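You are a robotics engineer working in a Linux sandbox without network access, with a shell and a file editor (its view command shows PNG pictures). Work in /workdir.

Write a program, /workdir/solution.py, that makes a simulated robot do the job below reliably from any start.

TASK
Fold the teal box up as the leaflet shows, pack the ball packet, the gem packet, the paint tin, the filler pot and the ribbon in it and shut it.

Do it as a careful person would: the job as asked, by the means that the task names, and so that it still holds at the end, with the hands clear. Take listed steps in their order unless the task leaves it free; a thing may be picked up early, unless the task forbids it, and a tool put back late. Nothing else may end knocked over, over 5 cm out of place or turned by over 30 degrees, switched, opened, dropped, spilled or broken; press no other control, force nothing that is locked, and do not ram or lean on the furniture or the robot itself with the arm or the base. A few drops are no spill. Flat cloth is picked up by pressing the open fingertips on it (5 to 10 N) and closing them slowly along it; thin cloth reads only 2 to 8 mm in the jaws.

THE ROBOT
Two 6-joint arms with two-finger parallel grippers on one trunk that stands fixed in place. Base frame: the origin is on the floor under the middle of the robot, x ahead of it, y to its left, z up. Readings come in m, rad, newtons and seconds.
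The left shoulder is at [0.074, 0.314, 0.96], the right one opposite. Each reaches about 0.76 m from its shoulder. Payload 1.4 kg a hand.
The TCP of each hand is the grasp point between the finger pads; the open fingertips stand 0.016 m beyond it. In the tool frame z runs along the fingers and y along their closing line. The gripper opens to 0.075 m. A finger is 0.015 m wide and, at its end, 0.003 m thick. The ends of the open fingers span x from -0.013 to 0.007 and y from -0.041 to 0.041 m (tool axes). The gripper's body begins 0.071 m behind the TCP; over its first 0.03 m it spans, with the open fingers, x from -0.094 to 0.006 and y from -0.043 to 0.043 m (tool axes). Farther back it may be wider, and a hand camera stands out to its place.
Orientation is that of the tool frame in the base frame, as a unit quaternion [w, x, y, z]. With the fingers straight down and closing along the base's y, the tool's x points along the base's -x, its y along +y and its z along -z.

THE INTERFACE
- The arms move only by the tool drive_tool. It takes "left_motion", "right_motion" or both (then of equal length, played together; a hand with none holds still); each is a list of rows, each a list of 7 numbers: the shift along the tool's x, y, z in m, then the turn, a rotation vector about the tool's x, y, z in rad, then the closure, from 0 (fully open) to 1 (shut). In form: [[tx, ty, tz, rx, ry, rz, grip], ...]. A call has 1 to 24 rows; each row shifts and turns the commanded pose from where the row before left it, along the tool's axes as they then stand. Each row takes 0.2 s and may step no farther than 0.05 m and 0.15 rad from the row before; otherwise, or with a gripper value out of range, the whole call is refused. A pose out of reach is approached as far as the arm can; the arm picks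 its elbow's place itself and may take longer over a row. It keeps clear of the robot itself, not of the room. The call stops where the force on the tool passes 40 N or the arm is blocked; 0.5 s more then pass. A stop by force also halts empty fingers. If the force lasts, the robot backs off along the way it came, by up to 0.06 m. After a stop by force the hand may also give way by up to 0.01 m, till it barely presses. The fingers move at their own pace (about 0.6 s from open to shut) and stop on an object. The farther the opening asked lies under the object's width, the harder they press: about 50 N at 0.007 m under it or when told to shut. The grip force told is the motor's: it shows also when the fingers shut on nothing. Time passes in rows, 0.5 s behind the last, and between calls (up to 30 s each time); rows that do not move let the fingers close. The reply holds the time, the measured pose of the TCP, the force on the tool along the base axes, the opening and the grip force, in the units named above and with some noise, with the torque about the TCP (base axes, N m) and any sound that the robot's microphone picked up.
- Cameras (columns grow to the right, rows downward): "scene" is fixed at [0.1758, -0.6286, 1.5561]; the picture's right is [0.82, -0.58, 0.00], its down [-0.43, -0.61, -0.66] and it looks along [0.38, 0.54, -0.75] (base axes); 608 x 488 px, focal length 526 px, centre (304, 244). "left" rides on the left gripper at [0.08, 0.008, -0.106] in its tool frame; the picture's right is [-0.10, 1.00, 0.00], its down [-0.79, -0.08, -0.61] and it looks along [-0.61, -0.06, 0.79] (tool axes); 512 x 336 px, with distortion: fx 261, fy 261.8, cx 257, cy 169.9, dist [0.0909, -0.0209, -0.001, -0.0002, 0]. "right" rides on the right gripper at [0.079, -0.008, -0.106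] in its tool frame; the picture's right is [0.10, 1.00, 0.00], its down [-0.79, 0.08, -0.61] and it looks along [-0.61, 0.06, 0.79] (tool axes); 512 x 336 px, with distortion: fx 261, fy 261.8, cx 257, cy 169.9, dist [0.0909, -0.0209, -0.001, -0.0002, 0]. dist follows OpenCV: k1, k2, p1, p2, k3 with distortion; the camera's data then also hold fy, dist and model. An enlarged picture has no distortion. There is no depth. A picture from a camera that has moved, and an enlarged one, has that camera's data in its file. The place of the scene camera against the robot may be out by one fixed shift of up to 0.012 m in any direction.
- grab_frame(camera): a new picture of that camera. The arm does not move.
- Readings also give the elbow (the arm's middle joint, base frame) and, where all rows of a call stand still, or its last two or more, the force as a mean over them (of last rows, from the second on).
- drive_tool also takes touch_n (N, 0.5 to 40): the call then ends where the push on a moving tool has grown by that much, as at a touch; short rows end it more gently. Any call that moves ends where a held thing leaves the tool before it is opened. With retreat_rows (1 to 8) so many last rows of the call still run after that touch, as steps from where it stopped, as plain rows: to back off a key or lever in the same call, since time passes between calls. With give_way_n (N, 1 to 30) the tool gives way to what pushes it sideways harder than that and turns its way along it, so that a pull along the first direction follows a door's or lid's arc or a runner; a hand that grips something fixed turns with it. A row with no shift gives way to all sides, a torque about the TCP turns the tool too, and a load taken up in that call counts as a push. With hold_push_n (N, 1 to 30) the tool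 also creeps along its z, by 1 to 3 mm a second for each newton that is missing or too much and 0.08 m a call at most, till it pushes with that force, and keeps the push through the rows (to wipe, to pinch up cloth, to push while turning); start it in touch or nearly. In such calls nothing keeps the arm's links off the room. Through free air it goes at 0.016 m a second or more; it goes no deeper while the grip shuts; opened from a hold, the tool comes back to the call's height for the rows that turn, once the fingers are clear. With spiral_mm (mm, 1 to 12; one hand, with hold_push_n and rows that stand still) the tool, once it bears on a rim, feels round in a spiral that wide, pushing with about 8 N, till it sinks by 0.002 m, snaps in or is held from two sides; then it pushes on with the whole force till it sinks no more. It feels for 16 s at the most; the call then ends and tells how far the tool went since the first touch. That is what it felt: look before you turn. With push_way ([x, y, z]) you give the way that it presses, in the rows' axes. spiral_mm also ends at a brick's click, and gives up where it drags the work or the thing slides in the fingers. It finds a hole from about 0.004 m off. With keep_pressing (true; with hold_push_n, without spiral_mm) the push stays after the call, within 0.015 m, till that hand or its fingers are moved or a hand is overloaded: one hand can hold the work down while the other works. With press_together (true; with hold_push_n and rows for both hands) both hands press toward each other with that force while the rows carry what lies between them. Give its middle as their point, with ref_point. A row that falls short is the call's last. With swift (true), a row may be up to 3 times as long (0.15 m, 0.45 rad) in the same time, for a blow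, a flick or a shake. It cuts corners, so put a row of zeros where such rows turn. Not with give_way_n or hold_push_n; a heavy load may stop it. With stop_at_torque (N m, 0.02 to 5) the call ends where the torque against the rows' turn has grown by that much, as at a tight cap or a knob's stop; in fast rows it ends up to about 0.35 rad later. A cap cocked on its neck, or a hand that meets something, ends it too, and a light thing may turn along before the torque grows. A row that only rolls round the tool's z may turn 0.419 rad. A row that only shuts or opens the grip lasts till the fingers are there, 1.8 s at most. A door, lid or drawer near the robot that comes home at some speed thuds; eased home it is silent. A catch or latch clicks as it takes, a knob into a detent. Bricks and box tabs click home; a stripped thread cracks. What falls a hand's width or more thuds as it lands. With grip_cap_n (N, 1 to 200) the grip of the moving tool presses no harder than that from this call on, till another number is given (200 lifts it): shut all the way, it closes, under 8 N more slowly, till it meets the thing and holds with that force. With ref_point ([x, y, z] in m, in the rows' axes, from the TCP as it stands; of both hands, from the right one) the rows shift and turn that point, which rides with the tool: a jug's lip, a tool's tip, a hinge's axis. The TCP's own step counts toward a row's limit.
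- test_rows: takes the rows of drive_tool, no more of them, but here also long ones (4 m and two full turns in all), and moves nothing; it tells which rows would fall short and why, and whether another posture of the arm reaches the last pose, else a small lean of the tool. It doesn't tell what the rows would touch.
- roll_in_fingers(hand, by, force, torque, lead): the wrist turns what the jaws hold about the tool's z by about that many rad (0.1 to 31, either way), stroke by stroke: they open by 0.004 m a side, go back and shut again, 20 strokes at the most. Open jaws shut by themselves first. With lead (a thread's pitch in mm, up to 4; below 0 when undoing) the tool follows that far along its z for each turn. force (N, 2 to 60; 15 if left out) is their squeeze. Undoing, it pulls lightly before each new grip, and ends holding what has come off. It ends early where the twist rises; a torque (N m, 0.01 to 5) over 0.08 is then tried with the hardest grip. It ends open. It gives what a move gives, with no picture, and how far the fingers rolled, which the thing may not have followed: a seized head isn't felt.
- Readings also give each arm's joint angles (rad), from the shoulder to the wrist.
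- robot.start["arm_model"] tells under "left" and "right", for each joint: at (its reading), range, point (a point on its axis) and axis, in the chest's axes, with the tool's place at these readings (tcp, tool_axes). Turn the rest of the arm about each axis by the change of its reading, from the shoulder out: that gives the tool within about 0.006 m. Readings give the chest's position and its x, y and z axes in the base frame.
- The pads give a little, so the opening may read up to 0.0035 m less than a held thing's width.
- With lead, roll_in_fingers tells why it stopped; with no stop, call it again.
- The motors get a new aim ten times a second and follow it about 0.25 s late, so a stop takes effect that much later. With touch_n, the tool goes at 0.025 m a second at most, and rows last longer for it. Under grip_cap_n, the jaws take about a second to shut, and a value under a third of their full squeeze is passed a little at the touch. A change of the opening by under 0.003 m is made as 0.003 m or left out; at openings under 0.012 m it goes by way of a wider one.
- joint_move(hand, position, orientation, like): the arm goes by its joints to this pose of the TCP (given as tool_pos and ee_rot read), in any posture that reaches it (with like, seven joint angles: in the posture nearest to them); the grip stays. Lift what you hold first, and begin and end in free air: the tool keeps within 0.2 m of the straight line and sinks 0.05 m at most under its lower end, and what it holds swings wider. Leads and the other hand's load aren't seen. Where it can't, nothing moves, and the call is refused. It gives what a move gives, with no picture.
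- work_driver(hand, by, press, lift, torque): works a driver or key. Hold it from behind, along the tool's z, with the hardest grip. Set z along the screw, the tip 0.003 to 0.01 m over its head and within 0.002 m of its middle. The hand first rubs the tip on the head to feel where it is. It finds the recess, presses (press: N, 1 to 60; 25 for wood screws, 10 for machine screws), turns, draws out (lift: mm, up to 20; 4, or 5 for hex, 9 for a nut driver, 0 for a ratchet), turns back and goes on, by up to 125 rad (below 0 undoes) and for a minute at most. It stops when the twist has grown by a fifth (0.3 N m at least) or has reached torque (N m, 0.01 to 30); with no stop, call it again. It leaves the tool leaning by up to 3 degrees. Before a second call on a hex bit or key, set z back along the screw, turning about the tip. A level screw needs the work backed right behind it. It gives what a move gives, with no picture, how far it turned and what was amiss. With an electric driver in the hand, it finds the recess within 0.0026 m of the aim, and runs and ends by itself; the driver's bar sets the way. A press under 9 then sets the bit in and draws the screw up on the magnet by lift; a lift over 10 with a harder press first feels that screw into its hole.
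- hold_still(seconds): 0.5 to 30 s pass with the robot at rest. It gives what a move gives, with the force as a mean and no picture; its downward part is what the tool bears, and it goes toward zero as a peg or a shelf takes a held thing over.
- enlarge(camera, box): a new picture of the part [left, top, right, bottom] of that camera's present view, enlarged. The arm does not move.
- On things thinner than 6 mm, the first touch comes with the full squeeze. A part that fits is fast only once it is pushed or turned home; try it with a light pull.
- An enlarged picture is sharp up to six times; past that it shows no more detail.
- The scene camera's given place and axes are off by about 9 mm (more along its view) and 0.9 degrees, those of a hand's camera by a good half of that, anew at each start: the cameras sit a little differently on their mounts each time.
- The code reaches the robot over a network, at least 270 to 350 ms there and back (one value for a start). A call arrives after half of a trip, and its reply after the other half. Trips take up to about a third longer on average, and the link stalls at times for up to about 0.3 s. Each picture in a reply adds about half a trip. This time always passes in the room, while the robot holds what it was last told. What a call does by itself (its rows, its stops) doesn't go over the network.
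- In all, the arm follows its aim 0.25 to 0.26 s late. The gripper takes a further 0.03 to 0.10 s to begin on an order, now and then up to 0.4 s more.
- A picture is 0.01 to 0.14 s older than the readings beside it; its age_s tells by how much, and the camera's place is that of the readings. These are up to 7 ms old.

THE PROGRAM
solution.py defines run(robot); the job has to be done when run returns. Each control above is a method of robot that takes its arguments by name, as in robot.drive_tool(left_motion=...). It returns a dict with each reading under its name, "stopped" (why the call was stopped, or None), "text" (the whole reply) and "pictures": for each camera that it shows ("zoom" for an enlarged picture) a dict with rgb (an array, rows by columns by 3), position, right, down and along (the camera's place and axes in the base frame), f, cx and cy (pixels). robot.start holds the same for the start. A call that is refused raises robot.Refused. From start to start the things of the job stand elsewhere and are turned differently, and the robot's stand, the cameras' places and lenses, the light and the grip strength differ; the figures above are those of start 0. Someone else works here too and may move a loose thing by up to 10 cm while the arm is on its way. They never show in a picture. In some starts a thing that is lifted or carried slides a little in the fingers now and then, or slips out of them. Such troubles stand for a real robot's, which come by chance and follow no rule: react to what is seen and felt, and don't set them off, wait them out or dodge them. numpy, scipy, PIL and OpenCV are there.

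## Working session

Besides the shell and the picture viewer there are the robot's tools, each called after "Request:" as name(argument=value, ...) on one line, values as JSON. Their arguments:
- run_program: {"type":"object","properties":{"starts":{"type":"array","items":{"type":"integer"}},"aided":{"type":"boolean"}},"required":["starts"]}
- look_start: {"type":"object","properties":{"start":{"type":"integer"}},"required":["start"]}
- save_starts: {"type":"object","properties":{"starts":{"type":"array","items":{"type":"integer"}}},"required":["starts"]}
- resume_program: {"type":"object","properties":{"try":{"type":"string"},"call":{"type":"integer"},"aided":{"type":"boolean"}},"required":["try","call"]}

Start 0 reads:
t: 0.0
left_tool_pos: [0.2819, 0.5695, 0.9533]
left_ee_rot: [-0.001, -0.001, 1.0, 0.006]
left_ft_force: [-0.3, 0.1, -0.3]
left_wrist_torque: [0.01, 0.04, 0.03]
left_gripper_width: 0.0749
left_gripper_force: 0.1
left_joint angles: [-0.787, 0.408, 0.0, 1.436, 1.29, 1.581, -0.785]
left_elbow: [0.1478, 0.389, 1.202]
right_tool_pos: [0.2645, -0.0655, 1.0069]
right_ee_rot: [0.0, -0.002, 1.0, 0.002]
right_ft_force: [0.7, -0.9, 0.0]
right_wrist_torque: [0.01, 0.02, 0.0]
right_gripper_width: 0.0749
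right_gripper_force: 0.1
right_joint angles: [0.754, 0.272, 0.0, 1.408, 1.459, 1.567, 0.75]
right_elbow: [0.126, -0.2379, 1.2142]
chest position: [-0.0001, 0.0001, 0.9601]
chest axes: [[1.0, 0.0004, 0.0], [-0.0004, 1.0, 0.0], [0.0, 0.0, 1.0]]
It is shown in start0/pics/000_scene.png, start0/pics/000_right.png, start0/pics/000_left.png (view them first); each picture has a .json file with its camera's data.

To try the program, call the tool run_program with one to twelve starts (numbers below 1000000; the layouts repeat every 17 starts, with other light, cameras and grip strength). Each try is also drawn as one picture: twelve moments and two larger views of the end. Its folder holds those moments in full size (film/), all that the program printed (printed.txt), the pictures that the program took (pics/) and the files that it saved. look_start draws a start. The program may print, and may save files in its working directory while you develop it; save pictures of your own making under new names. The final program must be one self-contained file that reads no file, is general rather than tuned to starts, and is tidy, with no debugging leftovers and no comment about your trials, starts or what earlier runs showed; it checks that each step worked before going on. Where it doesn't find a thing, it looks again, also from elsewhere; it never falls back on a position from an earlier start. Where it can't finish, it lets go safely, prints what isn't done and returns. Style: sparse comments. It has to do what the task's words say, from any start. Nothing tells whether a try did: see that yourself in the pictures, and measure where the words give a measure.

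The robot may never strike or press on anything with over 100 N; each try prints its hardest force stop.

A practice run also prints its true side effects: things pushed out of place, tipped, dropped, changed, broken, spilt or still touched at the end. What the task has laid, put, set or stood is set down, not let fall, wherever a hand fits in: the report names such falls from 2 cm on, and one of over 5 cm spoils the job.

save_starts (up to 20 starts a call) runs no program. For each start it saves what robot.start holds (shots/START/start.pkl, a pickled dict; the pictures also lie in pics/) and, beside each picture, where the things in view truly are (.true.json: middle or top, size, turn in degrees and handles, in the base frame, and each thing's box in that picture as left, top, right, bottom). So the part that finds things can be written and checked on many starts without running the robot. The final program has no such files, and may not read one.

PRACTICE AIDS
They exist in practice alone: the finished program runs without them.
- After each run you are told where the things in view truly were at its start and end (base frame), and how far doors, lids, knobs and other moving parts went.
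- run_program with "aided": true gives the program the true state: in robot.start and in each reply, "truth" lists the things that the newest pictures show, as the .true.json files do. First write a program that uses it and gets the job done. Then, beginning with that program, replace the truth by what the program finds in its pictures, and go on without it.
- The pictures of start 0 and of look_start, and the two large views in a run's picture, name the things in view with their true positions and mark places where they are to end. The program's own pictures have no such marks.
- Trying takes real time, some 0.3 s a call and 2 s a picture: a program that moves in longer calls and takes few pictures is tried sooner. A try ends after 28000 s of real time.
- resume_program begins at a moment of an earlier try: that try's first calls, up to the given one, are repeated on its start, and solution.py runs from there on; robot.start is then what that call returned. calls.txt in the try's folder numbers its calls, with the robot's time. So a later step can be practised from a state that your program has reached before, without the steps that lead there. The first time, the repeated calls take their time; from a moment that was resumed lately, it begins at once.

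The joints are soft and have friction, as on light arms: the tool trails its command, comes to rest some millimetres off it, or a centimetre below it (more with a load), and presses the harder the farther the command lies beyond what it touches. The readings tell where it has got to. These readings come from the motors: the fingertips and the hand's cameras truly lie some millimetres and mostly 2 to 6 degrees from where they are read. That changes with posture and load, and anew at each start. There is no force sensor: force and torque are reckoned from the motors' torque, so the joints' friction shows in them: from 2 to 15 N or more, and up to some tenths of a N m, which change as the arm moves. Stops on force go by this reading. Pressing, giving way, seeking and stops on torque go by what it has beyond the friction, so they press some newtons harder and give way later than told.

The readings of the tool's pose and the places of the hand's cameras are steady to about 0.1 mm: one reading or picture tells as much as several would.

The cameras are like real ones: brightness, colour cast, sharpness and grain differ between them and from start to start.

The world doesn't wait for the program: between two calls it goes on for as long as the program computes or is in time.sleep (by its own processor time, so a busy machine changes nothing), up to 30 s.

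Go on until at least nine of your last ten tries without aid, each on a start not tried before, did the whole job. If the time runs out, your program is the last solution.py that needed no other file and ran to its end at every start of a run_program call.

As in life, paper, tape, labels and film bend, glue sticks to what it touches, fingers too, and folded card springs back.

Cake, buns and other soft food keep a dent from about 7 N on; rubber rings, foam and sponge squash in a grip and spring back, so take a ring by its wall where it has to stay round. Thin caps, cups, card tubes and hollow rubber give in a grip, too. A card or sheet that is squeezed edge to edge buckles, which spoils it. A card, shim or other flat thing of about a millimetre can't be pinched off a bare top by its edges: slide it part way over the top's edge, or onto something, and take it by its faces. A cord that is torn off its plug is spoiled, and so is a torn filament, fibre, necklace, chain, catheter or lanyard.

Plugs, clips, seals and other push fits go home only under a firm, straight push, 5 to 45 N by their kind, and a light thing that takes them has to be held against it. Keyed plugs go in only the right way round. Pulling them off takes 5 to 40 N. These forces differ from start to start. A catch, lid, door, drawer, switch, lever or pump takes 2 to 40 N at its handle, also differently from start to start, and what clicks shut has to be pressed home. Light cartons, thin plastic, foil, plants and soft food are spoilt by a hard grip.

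```bash
cd /workdir; ls -laR . | head -50; cat start0/pics/*.json; nproc; free -g; python3 -c "import cv2, scipy, numpy; print(cv2.__version__, scipy.__version__, numpy.__version__)"; pip list 2>/dev/null
```

```text
.:
total 16
drwxr-xr-x  4 agent agent 4096 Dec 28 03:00 .
drwxr-xr-x 22 root  root  4096 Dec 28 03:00 ..
drwxr-xr-x  2 agent agent 4096 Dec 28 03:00 pics
drwxr-xr-x  3 agent agent 4096 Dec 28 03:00 start0

./pics:
total 8
drwxr-xr-x 2 agent agent 4096 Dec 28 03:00 .
drwxr-xr-x 4 agent agent 4096 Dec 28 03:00 ..

./start0:
total 12
drwxr-xr-x 3 agent agent 4096 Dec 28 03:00 .
drwxr-xr-x 4 agent agent 4096 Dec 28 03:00 ..
drwxr-xr-x 2 agent agent 4096 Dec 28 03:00 pics

./start0/pics:
total 940
drwxr-xr-x 2 agent agent   4096 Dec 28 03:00 .
drwxr-xr-x 3 agent agent   4096 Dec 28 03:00 ..
-rw-r--r-- 1 agent agent    277 Jan  1  1970 000_left.json
-rw-r--r-- 1 agent agent 189554 Jan  1  1970 000_left.png
-rw-r--r-- 1 agent agent    276 Jan  1  1970 000_right.json
-rw-r--r-- 1 agent agent 235837 Jan  1  1970 000_right.png
-rw-r--r-- 1 agent agent    199 Jan  1  1970 000_scene.json
-rw-r--r-- 1 agent agent 508724 Jan  1  1970 000_scene.png
{"position": [0.2028, 0.5758, 1.0596], "right": [0.0946, 0.9955, 0.011], "down": [0.7887, -0.0817, 0.6092], "along": [0.6074, -0.0489, -0.7929], "f": 261.0, "cx": 257.0, "cy": 169.9, "fy": 261.8, "dist": [0.0909, -0.0209, -0.001, -0.0002, 0], "model": "radial", "age_s": 0.021}{"position": [0.185, -0.0739, 1.1131], "right": [-0.1027, 0.9947, 0.0035], "down": [0.7869, 0.0791, 0.6121], "along": [0.6086, 0.0656, -0.7907], "f": 261.0, "cx": 257.0, "cy": 169.9, "fy": 261.8, "dist": [0.0909, -0.0209, -0.001, -0.0002, 0], "model": "radial", "age_s": 0.03}{"position": [0.1758, -0.6286, 1.5561], "right": [0.8168, -0.5769, 0.0], "down": [-0.4339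, -0.6145, -0.6589], "along": [0.3801, 0.5382, -0.7522], "f": 526.2, "cx": 304.0, "cy": 244.0, "age_s": 0.098}2
               total        used        free      shared  buff/cache   available
Mem:               3           0           3           0           0           3
Swap:              0           0           0
4.12.0 1.16.1 2.3.5
```

View /workdir/start0/pics/000_scene.png

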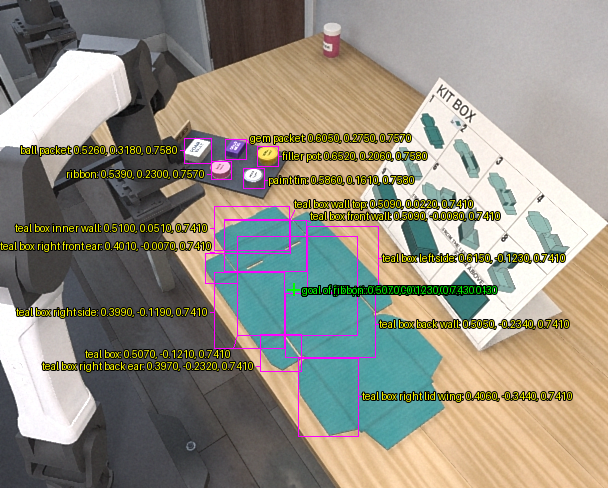

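View /workdir/start0/pics/000_right.png

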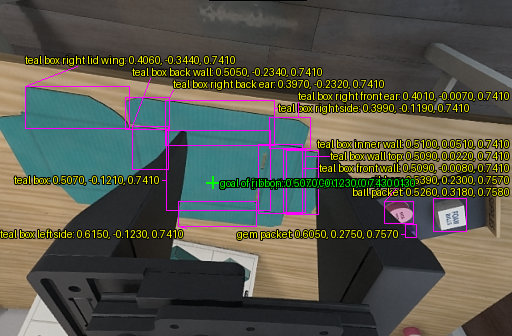

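View /workdir/start0/pics/000_left.png

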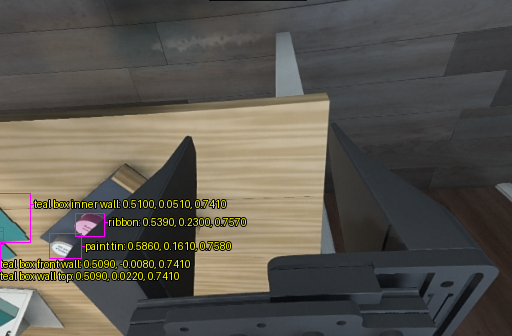

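Request:
save_starts(starts=[0,1,2,3,4,5,6,7,8,9,10,11,12,13,14,15,16])

```text
shots/0: start.pkl, pics/000_scene.true.json, pics/000_right.true.json, pics/000_left.true.json
shots/1: start.pkl, pics/000_scene.true.json, pics/000_right.true.json, pics/000_left.true.json
shots/2: start.pkl, pics/000_scene.true.json, pics/000_right.true.json, pics/000_left.true.json
shots/3: start.pkl, pics/000_scene.true.json, pics/000_right.true.json, pics/000_left.true.json
shots/4: start.pkl, pics/000_scene.true.json, pics/000_right.true.json, pics/000_left.true.json
shots/5: start.pkl, pics/000_scene.true.json, pics/000_right.true.json, pics/000_left.true.json
shots/6: start.pkl, pics/000_scene.true.json, pics/000_right.true.json, pics/000_left.true.json
shots/7: start.pkl, pics/000_scene.true.json, pics/000_right.true.json, pics/000_left.true.json
shots/8: start.pkl, pics/000_scene.true.json, pics/000_right.true.json, pics/000_left.true.json
shots/9: start.pkl, pics/000_scene.true.json, pics/000_right.true.json, pics/000_left.true.json
shots/10: start.pkl, pics/000_scene.true.json, pics/000_right.true.json, pics/000_left.true.json
shots/11: start.pkl, pics/000_scene.true.json, pics/000_right.true.json, pics/000_left.true.json
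shots/12: start.pkl, pics/000_scene.true.json, pics/000_right.true.json, pics/000_left.true.json
shots/13: start.pkl, pics/000_scene.true.json, pics/000_right.true.json, pics/000_left.true.json
shots/14: start.pkl, pics/000_scene.true.json, pics/000_right.true.json, pics/000_left.true.json
shots/15: start.pkl, pics/000_scene.true.json, pics/000_right.true.json, pics/000_left.true.json
shots/16: start.pkl, pics/000_scene.true.json, pics/000_right.true.json, pics/000_left.true.json
```

```bash
cd /workdir; cat > solution.py <<'E'
import numpy as np, pickle
from PIL import Image
def run(robot):
    print(robot.start.keys())
    for k,v in robot.start.items():
        if k not in('pictures',): print(k, v)
    print([m for m in dir(robot)])
    for i,b in enumerate([[360,70,608,350],[400,70,520,180],[470,140,608,280],[370,160,490,290],[430,220,550,350],[190,190,450,460],[160,110,300,210]]):
        r=robot.enlarge(camera='scene',box=b)
        p=r['pictures']['zoom']
        print(p['rgb'].shape,{k:v for k,v in p.items() if k!='rgb'})
        Image.fromarray(p['rgb']).save(f'z{i}.png')
    print(r['text'])
E
```

```text
(no output)
```

Request:
run_program(starts=[0], aided=true)

```text
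start 0: the program ran to its end; ended at 5 s after 7 calls; force stops 0; side effects: none; picture: runs/002_start0/film.png
truly, at the start (base frame, m): teal box middle [0.507, -0.121, 0.741], turned 179.0 degrees; ball packet middle [0.526, 0.318, 0.758], turned 34.0 degrees; teal box inside top [0.507, -0.123, 0.743], turned 179.0 degrees; gem packet middle [0.605, 0.275, 0.757], turned 34.0 degrees; paint tin middle [0.586, 0.161, 0.758], turned 34.0 degrees; filler pot middle [0.652, 0.206, 0.758], turned 34.0 degrees; ribbon middle [0.539, 0.23, 0.757], turned 34.0 degrees; teal box right side middle [0.399, -0.119, 0.741], turned to -0.0 degrees (shut 90.0, open 0.0); teal box right front ear middle [0.401, -0.007, 0.741], turned to -0.0 degrees (shut 90.0, open 0.0); teal box right back ear middle [0.397, -0.232, 0.741], turned to 0.0 degrees (shut 90.0, open 0.0); teal box front wall middle [0.509, -0.008, 0.741], turned to -0.0 degrees (shut 90.0, open 0.0); teal box wall top middle [0.509, 0.022, 0.741], turned to -0.0 degrees (shut 90.0, open 0.0); teal box inner wall middle [0.51, 0.051, 0.741], turned to -0.0 degrees (shut 90.0, open 0.0); teal box back wall middle [0.505, -0.234, 0.741], turned to -0.0 degrees (shut 90.0, open 0.0); teal box right lid wing middle [0.406, -0.344, 0.741], turned to 0.0 degrees (shut 90.0, open 0.0); teal box left side middle [0.615, -0.123, 0.741], turned to -0.0 degrees (shut 90.0, open 0.0)
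truly, at the end (base frame, m): teal box middle [0.507, -0.121, 0.741], turned 179.0 degrees; ball packet middle [0.526, 0.318, 0.758], turned 34.0 degrees; teal box inside top [0.507, -0.123, 0.743], turned 179.0 degrees; gem packet middle [0.605, 0.275, 0.757], turned 34.0 degrees; paint tin middle [0.586, 0.161, 0.758], turned 34.0 degrees; filler pot middle [0.652, 0.206, 0.758], turned 34.0 degrees; ribbon middle [0.539, 0.23, 0.757], turned 34.0 degrees; teal box right side middle [0.399, -0.119, 0.741], turned to -0.0 degrees (shut 90.0, open 0.0); teal box right front ear middle [0.401, -0.007, 0.741], turned to -0.0 degrees (shut 90.0, open 0.0); teal box right back ear middle [0.397, -0.232, 0.741], turned to 0.0 degrees (shut 90.0, open 0.0); teal box front wall middle [0.509, -0.008, 0.741], turned to -0.0 degrees (shut 90.0, open 0.0); teal box wall top middle [0.509, 0.022, 0.741], turned to -0.0 degrees (shut 90.0, open 0.0); teal box inner wall middle [0.51, 0.051, 0.741], turned to -0.0 degrees (shut 90.0, open 0.0); teal box back wall middle [0.505, -0.234, 0.741], turned to -0.0 degrees (shut 90.0, open 0.0); teal box right lid wing middle [0.406, -0.344, 0.741], turned to 0.0 degrees (shut 90.0, open 0.0); teal box left side middle [0.615, -0.123, 0.741], turned to -0.0 degrees (shut 90.0, open 0.0)
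truly, parts that move: teal box right side turns from 90 (shut) to 0 (open) degrees: -0 at the start, -0 to -0 on the way, -0 at the end; teal box right front ear turns from 90 (shut) to 0 (open) degrees: -0 at the start, -0 to -0 on the way, -0 at the end; teal box right back ear turns from 90 (shut) to 0 (open) degrees: 0 at the start, 0 to 0 on the way, 0 at the end; teal box front wall turns from 90 (shut) to 0 (open) degrees: -0 at the start, -0 to -0 on the way, -0 at the end; teal box wall top turns from 90 (shut) to 0 (open) degrees: -0 at the start, -0 to -0 on the way, -0 at the end; teal box inner wall turns from 90 (shut) to 0 (open) degrees: -0 at the start, -0 to -0 on the way, -0 at the end; teal box back wall turns from 90 (shut) to 0 (open) degrees: -0 at the start, -0 to -0 on the way, -0 at the end; teal box right lid wing turns from 90 (shut) to 0 (open) degrees: 0 at the start, 0 to 0 on the way, 0 at the end
284, -0.6851, -0.0024], [-0.0007, 0.0043, -1.0]], 'slides': [False, False, False, False, False, False, False], 'tcp': [0.2645, -0.0656, 0.0469], 'tool_axes': [[-1.0, -0.0035, 0.0007], [-0.0035, 1.0, 0.0043], [-0.0007, 0.0043, -1.0]]}}
['Refused', '__class__', '__delattr__', '__dict__', '__dir__', '__doc__', '__eq__', '__firstlineno__', '__format__', '__ge__', '__getattr__', '__getattribute__', '__getstate__', '__gt__', '__hash__', '__init__', '__init_subclass__', '__le__', '__lt__', '__module__', '__ne__', '__new__', '__reduce__', '__reduce_ex__', '__repr__', '__setattr__', '__sizeof__', '__static_attributes__', '__str__', '__subclasshook__', '__weakref__', '_answer', '_n', 'start']
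(488, 608, 3) {'position': array([ 0.1758, -0.6286,  1.5561]), 'right': array([ 0.8168, -0.5769,  0.    ]), 'down': array([-0.4339, -0.6145, -0.6589]), 'along': array([ 0.3801,  0.5382, -0.7522]), 'f': 917.1, 'cx': 78.2, 'cy': 303.3, 'age_s': 0.099}
(488, 608, 3) {'position': array([ 0.1758, -0.6286,  1.5561]), 'right': array([ 0.8168, -0.5769,  0.    ]), 'down': array([-0.4339, -0.6145, -0.6589]), 'along': array([ 0.3801,  0.5382, -0.7522]), 'f': 2334.3, 'cx': -388.1, 'cy': 771.9, 'age_s': 0.052}
(488, 608, 3) {'position': array([ 0.1758, -0.6286,  1.5561]), 'right': array([ 0.8168, -0.5769,  0.    ]), 'down': array([-0.4339, -0.6145, -0.6589]), 'along': array([ 0.3801,  0.5382, -0.7522]), 'f': 1834.1, 'cx': -451.7, 'cy': 362.5, 'age_s': 0.041}
(488, 608, 3) {'position': array([ 0.1758, -0.6286,  1.5561]), 'right': array([ 0.8168, -0.5769,  0.    ]), 'down': array([-0.4339, -0.6145, -0.6589]), 'along': array([ 0.3801,  0.5382, -0.7522]), 'f': 1975.2, 'cx': -169.0, 'cy': 315.3, 'age_s': 0.07}
(488, 608, 3) {'position': array([ 0.1758, -0.6286,  1.5561]), 'right': array([ 0.8168, -0.5769,  0.    ]), 'down': array([-0.4339, -0.6145, -0.6589]), 'along': array([ 0.3801,  0.5382, -0.7522]), 'f': 1975.2, 'cx': -394.2, 'cy': 90.1, 'age_s': 0.079}
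(488, 608, 3) {'position': array([ 0.1758, -0.6286,  1.5561]), 'right': array([ 0.8168, -0.5769,  0.    ]), 'down': array([-0.4339, -0.6145, -0.6589]), 'along': array([ 0.3801,  0.5382, -0.7522]), 'f': 951.0, 'cx': 275.1, 'cy': 97.6, 'age_s': 0.042}
(488, 608, 3) {'position': array([ 0.1758, -0.6286,  1.5561]), 'right': array([ 0.8168, -0.5769,  0.    ]), 'down': array([-0.4339, -0.6145, -0.6589]), 'along': array([ 0.3801,  0.5382, -0.7522]), 'f': 2285.1, 'cx': 625.4, 'cy': 608.8, 'age_s': 0.071}
4.34 times; it has an f, cx and cy of its own
```

```bash
cd /workdir; ls -R runs | head -60; cat runs/002_start0/printed.txt | cut -c1-3000; cat shots/0/pics/000_scene.true.json
```

```text
runs:
002_start0

runs/002_start0:
calls.txt
film
film.png
pics
printed.txt
solution.py
z0.png
z1.png
z2.png
z3.png
z4.png
z5.png
z6.png

runs/002_start0/film:
00_0s.png
01_0s.png
02_0s.png
03_0s.png
04_0s.png
05_0s.png
06_5s.png
07_5s.png
08_5s.png
09_5s.png
10_5s.png
11_5s.png

runs/002_start0/pics:
000_left.json
000_left.png
000_right.json
000_right.png
000_scene.json
000_scene.png
001_zoom.json
001_zoom.png
002_zoom.json
002_zoom.png
003_zoom.json
003_zoom.png
004_zoom.json
004_zoom.png
005_zoom.json
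005_zoom.png
006_zoom.json
006_zoom.png
007_zoom.json
007_zoom.png
dict_keys(['stopped', 'text', 't', 'left_tool_pos', 'left_ee_rot', 'left_ft_force', 'left_wrist_torque', 'left_gripper_width', 'left_gripper_force', 'left_joint angles', 'left_elbow', 'right_tool_pos', 'right_ee_rot', 'right_ft_force', 'right_wrist_torque', 'right_gripper_width', 'right_gripper_force', 'right_joint angles', 'right_elbow', 'chest position', 'chest axes', 'truth', 'pictures', 'arm_model'])
stopped None
text t: 0.0
left_tool_pos: [0.2819, 0.5695, 0.9533]
left_ee_rot: [-0.001, -0.001, 1.0, 0.006]
left_ft_force: [-0.3, 0.1, -0.3]
left_wrist_torque: [0.01, 0.04, 0.03]
left_gripper_width: 0.0749
left_gripper_force: 0.1
left_joint angles: [-0.787, 0.408, 0.0, 1.436, 1.29, 1.581, -0.785]
left_elbow: [0.1478, 0.389, 1.202]
right_tool_pos: [0.2645, -0.0655, 1.0069]
right_ee_rot: [0.0, -0.002, 1.0, 0.002]
right_ft_force: [0.7, -0.9, 0.0]
right_wrist_torque: [0.01, 0.02, 0.0]
right_gripper_width: 0.0749
right_gripper_force: 0.1
right_joint angles: [0.754, 0.272, 0.0, 1.408, 1.459, 1.567, 0.75]
right_elbow: [0.126, -0.2379, 1.2142]
chest position: [-0.0001, 0.0001, 0.9601]
chest axes: [[1.0, 0.0004, 0.0], [-0.0004, 1.0, 0.0], [0.0, 0.0, 1.0]]
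t 0.0
left_tool_pos [0.2819, 0.5695, 0.9533]
left_ee_rot [-0.001, -0.001, 1.0, 0.006]
left_ft_force [-0.3, 0.1, -0.3]
left_wrist_torque [0.01, 0.04, 0.03]
left_gripper_width 0.0749
left_gripper_force 0.1
left_joint angles [-0.787, 0.408, 0.0, 1.436, 1.29, 1.581, -0.785]
left_elbow [0.1478, 0.389, 1.202]
right_tool_pos [0.2645, -0.0655, 1.0069]
right_ee_rot [0.0, -0.002, 1.0, 0.002]
right_ft_force [0.7, -0.9, 0.0]
right_wrist_torque [0.01, 0.02, 0.0]
right_gripper_width 0.0749
right_gripper_force 0.1
right_joint angles [0.754, 0.272, 0.0, 1.408, 1.459, 1.567, 0.75]
right_elbow [0.126, -0.2379, 1.2142]
chest position [-0.0001, 0.0001, 0.9601]
chest axes [[1.0, 0.0004, 0.0], [-0.0004, 1.0, 0.0], [0.0, 0.0, 1.0]]
truth [{'name': 'teal box', 'centre': [0.507, -0.121, 0.741], 'size': [0.163, 0.173, 0.003], 'yaw': 179.0, 'tilt': 0, 'foot_top_z': [0.74, 0.743]}, {'name': 'ball packet', 'centre': [0.526, 0.318, 0.758], 'size': [0.058, 0.04, 0.021], 'yaw': 34.0, 'tilt': 0, 'foot_top_z': [0.748, 0.769]}, {'name': 'teal box inside', 'top': [0.507, -0.123, 0.743], 'size': [0.136, 0.136], 'yaw': 179.0}, {'name': 'gem packet', 'centre': [0.605, 0.275, 0.757], 'size': [0.046, 0.034, 0.018], 'yaw': 34.0, 'tilt': 0, 'foot_top_z': [0.748, 0.766]}, {'name': 'paint tin', 'centre': [0.586, 0.161, 0.758], 'size': [0.045, 0.045, 0.021], 'yaw': 34.0, 'tilt': 0, 'foot_top_z': [0.748, 0.769]}, {'name': 'filler pot', 'centre': [0.652, 0.206, 0.758], 'size': [0.048, 0.048, 0.021], 'yaw': 34.0, 'tilt': 0, 'foot_top_z': [0.748, 0.769]}, {'name': 'ribbon', 'centre': [0.539, 0.23, 0.757], 'size': [0.044, 0.044, 0.018], 'yaw': 34.0, 'tilt': 0, 'foot_top_z': [0.748, 0.766]}, {'name': 'teal box right side', 'centre': [0.399, -0.119, 0.741], 'moves': 'turns', 'axis': [0.02, 1.0, 0.0], 'pivot': [0.426, -0.12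, 0.741], 'now': -0.0, 'shut_open': [90.0, 0.0]}, {'name': 'teal box right front ear', 'centre': [0.401, -0.007, 0.741], 'handles': [[0.406, 0.016, 0.741]], 'moves': 'turns', 'axis': [1.0, -0.02, 0.0], 'pivot': [0.4, -0.036, 0.741], 'now': -0.0, 'shut_open': [90.0, 0.0]}, {'name': 'teal box right back ear', 'centre': [0.397, -0.232, 0.741], 'handles': [[0.401, -0.255, 0.741]], 'moves': 'turns', 'axis': [-1.0, 0.02, 0.0], 'pivot': [0.397, -0.202, 0.741], 'now': 0.0, 'shut_open': [90.0, 0.0]}, {'name': 'teal box front wall', 'centre': [0.509, -0.008, 0.741], 'moves': 'turns', 'axis': [1.0, -0.02, 0.0], 'pivot': [0.509, -0.035, 0.741], 'now': -0.0, 'shut_open': [90.0, 0.0]}, {'name': 'teal box wall top', 'centre': [0.509, 0.022, 0.741], 'moves': 'turns', 'axis': [1.0, -0.02, 0.0], 'pivot': [0.509, 0.018, 0.741], 'now': -0.0, 'shut_open': [90.0, 0.0]}, {'name': 'teal box inner wall', 'centre': [0.51, 0.051, 0.741], 'handles': [[0.51, 0.07, 0.741]], 'moves': 'turns', 'axis': [1.0, -0.02, 0.0], 'pivot': [0.51, 0.025, 0.741], 'now': -0.0, 'shut_open': [90.0, 0.0]}, {'name': 'teal box back wall', 'centre': [0.505, -0.234, 0.741], 'moves': 'turns', 'axis': [-1.0, 0.02, 0.0], 'pivot': [0.506, -0.208, 0.741], 'now': -0.0, 'shut_open': [90.0, 0.0]}, {'name': 'teal box right lid wing', 'centre': [0.406, -0.344, 0.741], 'handles': [[0.389, -0.356, 0.741]], 'moves': 'turns', 'axis': [0.02, 1.0, 0.0], 'pivot': [0.426, -0.341, 0.741], 'now': 0.0, 'shut_open': [90.0, 0.0]}, {'name': 'teal box left side', 'centre': [0.615, -0.123, 0.741], 'moves': 'turns', 'axis': [-0.02, -1.0, 0.0], 'pivot': [0.589, -0.123, 0.741], 'now': -0.0, 'shut_open': [90.0, 0.0]}]
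arm_model {'left': {'at': [-0.78767, 0.40911, 0.0, 1.43658, 1.28927, 1.58092, -0.7861], 'range': [[-2.58309, 3.01942], [-1.53589, 2.05949], [0.0, 0.0], [0.03491, 3.05433], [-1.53589, 1.53589], [0.03491, 3.10669], [-2.05949, 2.05949]], 'point': [[0.06, 0.3, -0.0409], [0.0741, 0.3142, 0.0], [0.0741, 0.3142, 0.0], [0.1482, 0.3886, 0.2422], [0.3261, 0.5673, 0.2334], [0.3543, 0.5956, 0.1597], [0.3263, 0.568, 0.1241]], 'axis': [[0.0, 0.0, -1.0], [-0.7087, 0.7055, 0.0], [0.0, 0.0, 0.0], [-0.7087, 0.7055, 0.0], [-0.7087, 0.7055, 0.0], [0.7055, 0.7087, 0.0065], [0.0026, -0.0118, 0.9999]], 'slides': [False, False, False, False, False, False, False], 'tcp': [0.282, 0.5695, -0.0067], 'tool_axes': [[-1.0, -0.0016, 0.0026], [-0.0016, 0.9999, 0.0118], [-0.0026, 0.0118, -0.9999]]}, 'right': {'at': [0.75468, 0.27245, 0.0, 1.40796, 1.45892, 1.56713, 0.75136], 'range': [[-2.58309, 3.01942], [-1.53589, 2.05949], [0.0, 0.0], [0.03491, 3.05433], [-1.53589, 1.53589], [0.03491, 3.10669], [-2.05949, 2.05949]], 'point': [[0.06, -0.3, -0.0409], [0.0746, -0.2863, 0.0], [0.0746, -0.2863, 0.0], [0.1263, -0.2376, 0.2543], [0.3085, -0.0663, 0.2871], [0.3374, -0.0391, 0.2132], [0.3086, -0.066, 0.1778]], 'axis': [[0.0, 0.0, 1.0], [-0.6851, 0.7284, 0.0], [0.0, 0.0, 0.0], [-0.6851, 0.7284, 0.0], [-0.6851, 0.7284, 0.0], [-0.7284, -0.6851, -0.0024], [-0.0007, 0.0043, -1.0]], 'slides': [False, False, False, False, False, False, False], 'tcp': [0.2645, -0.0656, 0.0469], 'tool_axes': [[-1.0, -0.0035, 0.0007], [-0.0035, 1.0, 0.0043], [-0.0007, 0.0043, -1.0]]}}
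['Refused', '__class__', '__delattr__', '__dict__', '__dir__', '__doc__', '__eq__', '__firstlineno__', '__format__', '__ge__', '__getattr__', '__getattribute__', '__getstate__', '__gt__', '__hash__', '__init__', '__init_subclass__', '__le__', '__lt__', '__module__', '__ne__', '__new__', '__reduce__', '__reduce_ex__', '__repr__', '__setattr__', '__sizeof__', '__static_attributes__', '__str__', '__subclasshook__', '__weakref__', '_answer', '_n', 'start']
(488, 608, 3) {'position': array([ 0.1758, -0.6286,  1.5561]), 'right': array([ 0.8168, -0.5769,  0.    ]), 'down': array([-0.4339, -0.6145, -0.6589]), 'along': array([ 0.3801,  0.5382, -0.7522]), 'f': 917.1, 'cx': 78.2, 'cy': 303.3, 'age_s': 0.099}
(488, 608, 3) {'position': array([ 0.1758, -0.6286,  1.5561]), 'right': array([ 0.8168, -0.5769,  0.    ]), 'down': array([-0.4339, -0.6145, -0.6589]), 'along': array([ 0.3801,  0.5382, -0.7522]), 'f': 2334.3, 'cx': -388.1, 'cy': 771.9, 'age_s': 0.052}
(488, 608, 3) {'position': array([ 0.1758, -0.6286,  1.5561]), 'right': array([ 0.8168, -0.5769,  0.    ]), 'down': array([-0.4339, -0.6145, -0.6589]), 'along': array([ 0.3801,  0.5382, -0.7522]), 'f': 1834.1, 'cx': -451.7, 'cy': 362.5, 'age_s': 0.041}
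(488, 608, 3) {'position': array([ 0.1758, -0.6286,  1.5561]), 'right': array([ 0.8168, -0.5769,  0.    ]), 'down': array([-0.4339, -0.6145, -0.6589]), 'along': array([ 0.3801,  0.5382, -0.7522]), 'f': 1975.2, 'cx': -169.0, 'cy': 315.3, 'age_s': 0.07}
(488, 608, 3) {'position': array([ 0.1758, -0.6286,  1.5561]), 'right': array([ 0.8168, -0.5769,  0.    ]), 'down': array([-0.4339, -0.6145, -0.6589]), 'along': array([ 0.3801,  0.5382, -0.7522]), 'f': 1975.2, 'cx': -394.2, 'cy': 90.1, 'age_s': 0.079}
(488, 608, 3) {'position': array([ 0.1758, -0.6286,  1.5561]), 'right': array([ 0.8168, -0.5769,  0.    ]), 'down': array([-0.4339, -0.6145, -0.6589]), 'along': array([ 0.3801,  0.5382, -0.7522]), 'f': 951.0, 'cx': 275.1, 'cy': 97.6, 'age_s': 0.042}
(488, 608, 3) {'position': array([ 0.1758, -0.6286,  1.5561]), 'right': array([ 0.8168, -0.5769,  0.    ]), 'down': array([-0.4339, -0.6145, -0.6589]), 'along': array([ 0.3801,  0.5382, -0.7522]), 'f': 2285.1, 'cx': 625.4, 'cy': 608.8, 'age_s': 0.071}
4.34 times; it has an f, cx and cy of its own
{"time_s": 0.0, "things": [{"name": "teal box", "centre": [0.507, -0.121, 0.741], "size": [0.163, 0.173, 0.003], "yaw": 179.0, "tilt": 0, "foot_top_z": [0.74, 0.743], "box": [237, 236, 357, 335]}, {"name": "ball packet", "centre": [0.526, 0.318, 0.758], "size": [0.058, 0.04, 0.021], "yaw": 34.0, "tilt": 0, "foot_top_z": [0.748, 0.769], "box": [184, 138, 211, 163]}, {"name": "teal box inside", "top": [0.507, -0.123, 0.743], "size": [0.136, 0.136], "yaw": 179.0}, {"name": "gem packet", "centre": [0.605, 0.275, 0.757], "size": [0.046, 0.034, 0.018], "yaw": 34.0, "tilt": 0, "foot_top_z": [0.748, 0.766], "box": [225, 139, 246, 159]}, {"name": "paint tin", "centre": [0.586, 0.161, 0.758], "size": [0.045, 0.045, 0.021], "yaw": 34.0, "tilt": 0, "foot_top_z":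 [0.748, 0.769], "box": [243, 168, 264, 188]}, {"name": "filler pot", "centre": [0.652, 0.206, 0.758], "size": [0.048, 0.048, 0.021], "yaw": 34.0, "tilt": 0, "foot_top_z": [0.748, 0.769], "box": [257, 146, 278, 166]}, {"name": "ribbon", "centre": [0.539, 0.23, 0.757], "size": [0.044, 0.044, 0.018], "yaw": 34.0, "tilt": 0, "foot_top_z": [0.748, 0.766], "box": [211, 161, 231, 179]}, {"name": "teal box right side", "centre": [0.399, -0.119, 0.741], "moves": "turns", "axis": [0.02, 1.0, 0.0], "pivot": [0.426, -0.12, 0.741], "now": -0.0, "shut_open": [90.0, 0.0], "box": [214, 272, 284, 348]}, {"name": "teal box right front ear", "centre": [0.401, -0.007, 0.741], "handles": [[0.406, 0.016, 0.741]], "moves": "turns", "axis": [1.0, -0.02, 0.0], "pivot": [0.4, -0.036, 0.741], "now": -0.0, "shut_open": [90.0, 0.0], "box": [205, 253, 237, 283]}, {"name": "teal box right back ear", "centre": [0.397, -0.232, 0.741], "handles": [[0.401, -0.255, 0.741]], "moves": "turns", "axis": [-1.0, 0.02, 0.0], "pivot": [0.397, -0.202, 0.741], "now": 0.0, "shut_open": [90.0, 0.0], "box": [260, 334, 301, 371]}, {"name": "teal box front wall", "centre": [0.509, -0.008, 0.741], "moves": "turns", "axis": [1.0, -0.02, 0.0], "pivot": [0.509, -0.035, 0.741], "now": -0.0, "shut_open": [90.0, 0.0], "box": [224, 220, 306, 271]}, {"name": "teal box wall top", "centre": [0.509, 0.022, 0.741], "moves": "turns", "axis": [1.0, -0.02, 0.0], "pivot": [0.509, 0.018, 0.741], "now": -0.0, "shut_open": [90.0, 0.0], "box": [224, 219, 290, 253]}, {"name": "teal box inner wall", "centre": [0.51, 0.051, 0.741], "handles": [[0.51, 0.07, 0.741]], "moves": "turns", "axis": [1.0, -0.02, 0.0], "pivot": [0.51, 0.025, 0.741], "now": -0.0, "shut_open": [90.0, 0.0], "box": [214, 206, 289, 250]}, {"name": "teal box back wall", "centre":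 [0.505, -0.234, 0.741], "moves": "turns", "axis": [-1.0, 0.02, 0.0], "pivot": [0.506, -0.208, 0.741], "now": -0.0, "shut_open": [90.0, 0.0], "box": [285, 293, 375, 357]}, {"name": "teal box right lid wing", "centre": [0.406, -0.344, 0.741], "handles": [[0.389, -0.356, 0.741]], "moves": "turns", "axis": [0.02, 1.0, 0.0], "pivot": [0.426, -0.341, 0.741], "now": 0.0, "shut_open": [90.0, 0.0], "box": [298, 358, 358, 436]}, {"name": "teal box left side", "centre": [0.615, -0.123, 0.741], "moves": "turns", "axis": [-0.02, -1.0, 0.0], "pivot": [0.589, -0.123, 0.741], "now": -0.0, "shut_open": [90.0, 0.0], "box": [307, 226, 378, 292]}]}
```

View /workdir/runs/002_start0/z0.png

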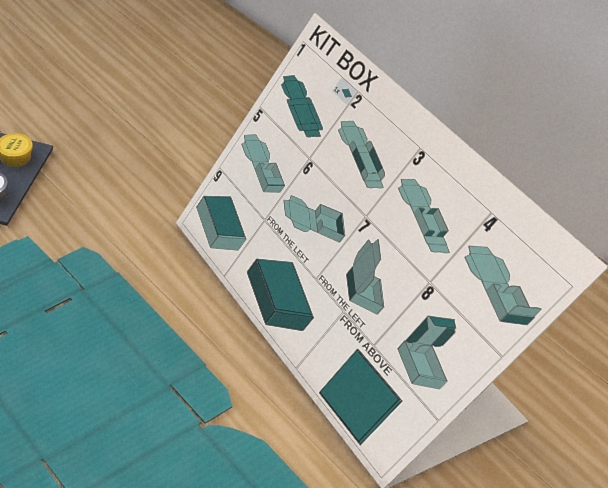

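View /workdir/runs/002_start0/z5.png

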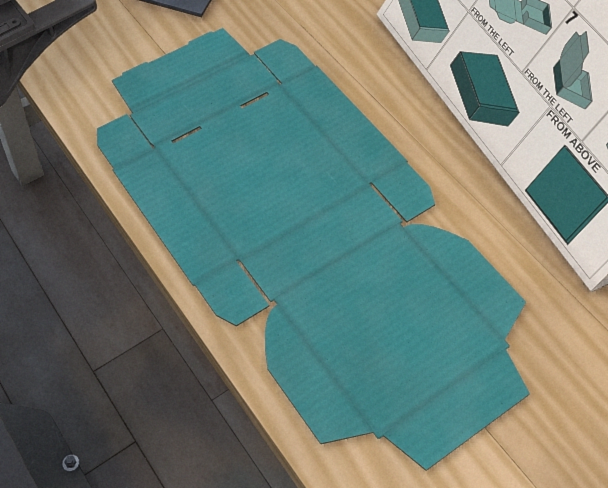

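View /workdir/runs/002_start0/z6.png

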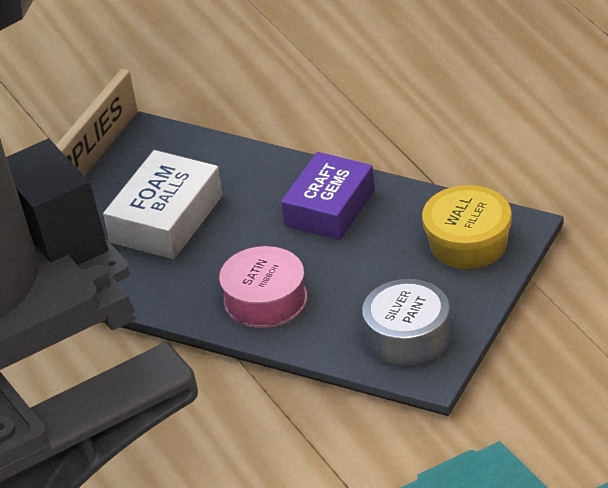

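```bash
cd /workdir; cat > rectleaf.py <<'E'
import cv2, numpy as np, json
d='runs/002_start0/'
cams=[json.load(open(d+f'pics/00{i+1}_zoom.json')) for i in range(5)]
ims=[cv2.imread(d+f'z{i}.png') for i in range(5)]
src=np.float32([[316,13],[607,262],[385,487],[177,222]])
W,H=1800,1300
dst=np.float32([[0,0],[W,0],[W,H],[0,H]])
H0=cv2.getPerspectiveTransform(src,dst)
def K(c): return np.array([[c['f'],0,c['cx']],[0,c['f'],c['cy']],[0,0,1]])
out=cv2.warpPerspective(ims[0],H0,(W,H),flags=cv2.INTER_CUBIC)
for i in [2,3,4,1]:
    Hi=H0@K(cams[0])@np.linalg.inv(K(cams[i]))
    w=cv2.warpPerspective(ims[i],Hi,(W,H),flags=cv2.INTER_CUBIC)
    m=cv2.warpPerspective(np.ones(ims[i].shape[:2],np.uint8),Hi,(W,H))
    m=cv2.erode(m,np.ones((9,9)))
    out[m>0]=w[m>0]
cv2.imwrite('pics/leaf.png',out)
E
python3 rectleaf.py
python3 - <<'E'
import cv2,numpy as np
ims=[cv2.imread(f'/workdir/shots/{i}/pics/000_scene.png') for i in range(17)]
ims.append(ims[0]*0)
cv2.imwrite('/workdir/pics/all_a.png',np.vstack([np.hstack(ims[i*3:i*3+3]) for i in range(3)]))
cv2.imwrite('/workdir/pics/all_b.png',np.vstack([np.hstack(ims[i*3:i*3+3]) for i in range(3,6)]))
E
```

```text
(no output)
```

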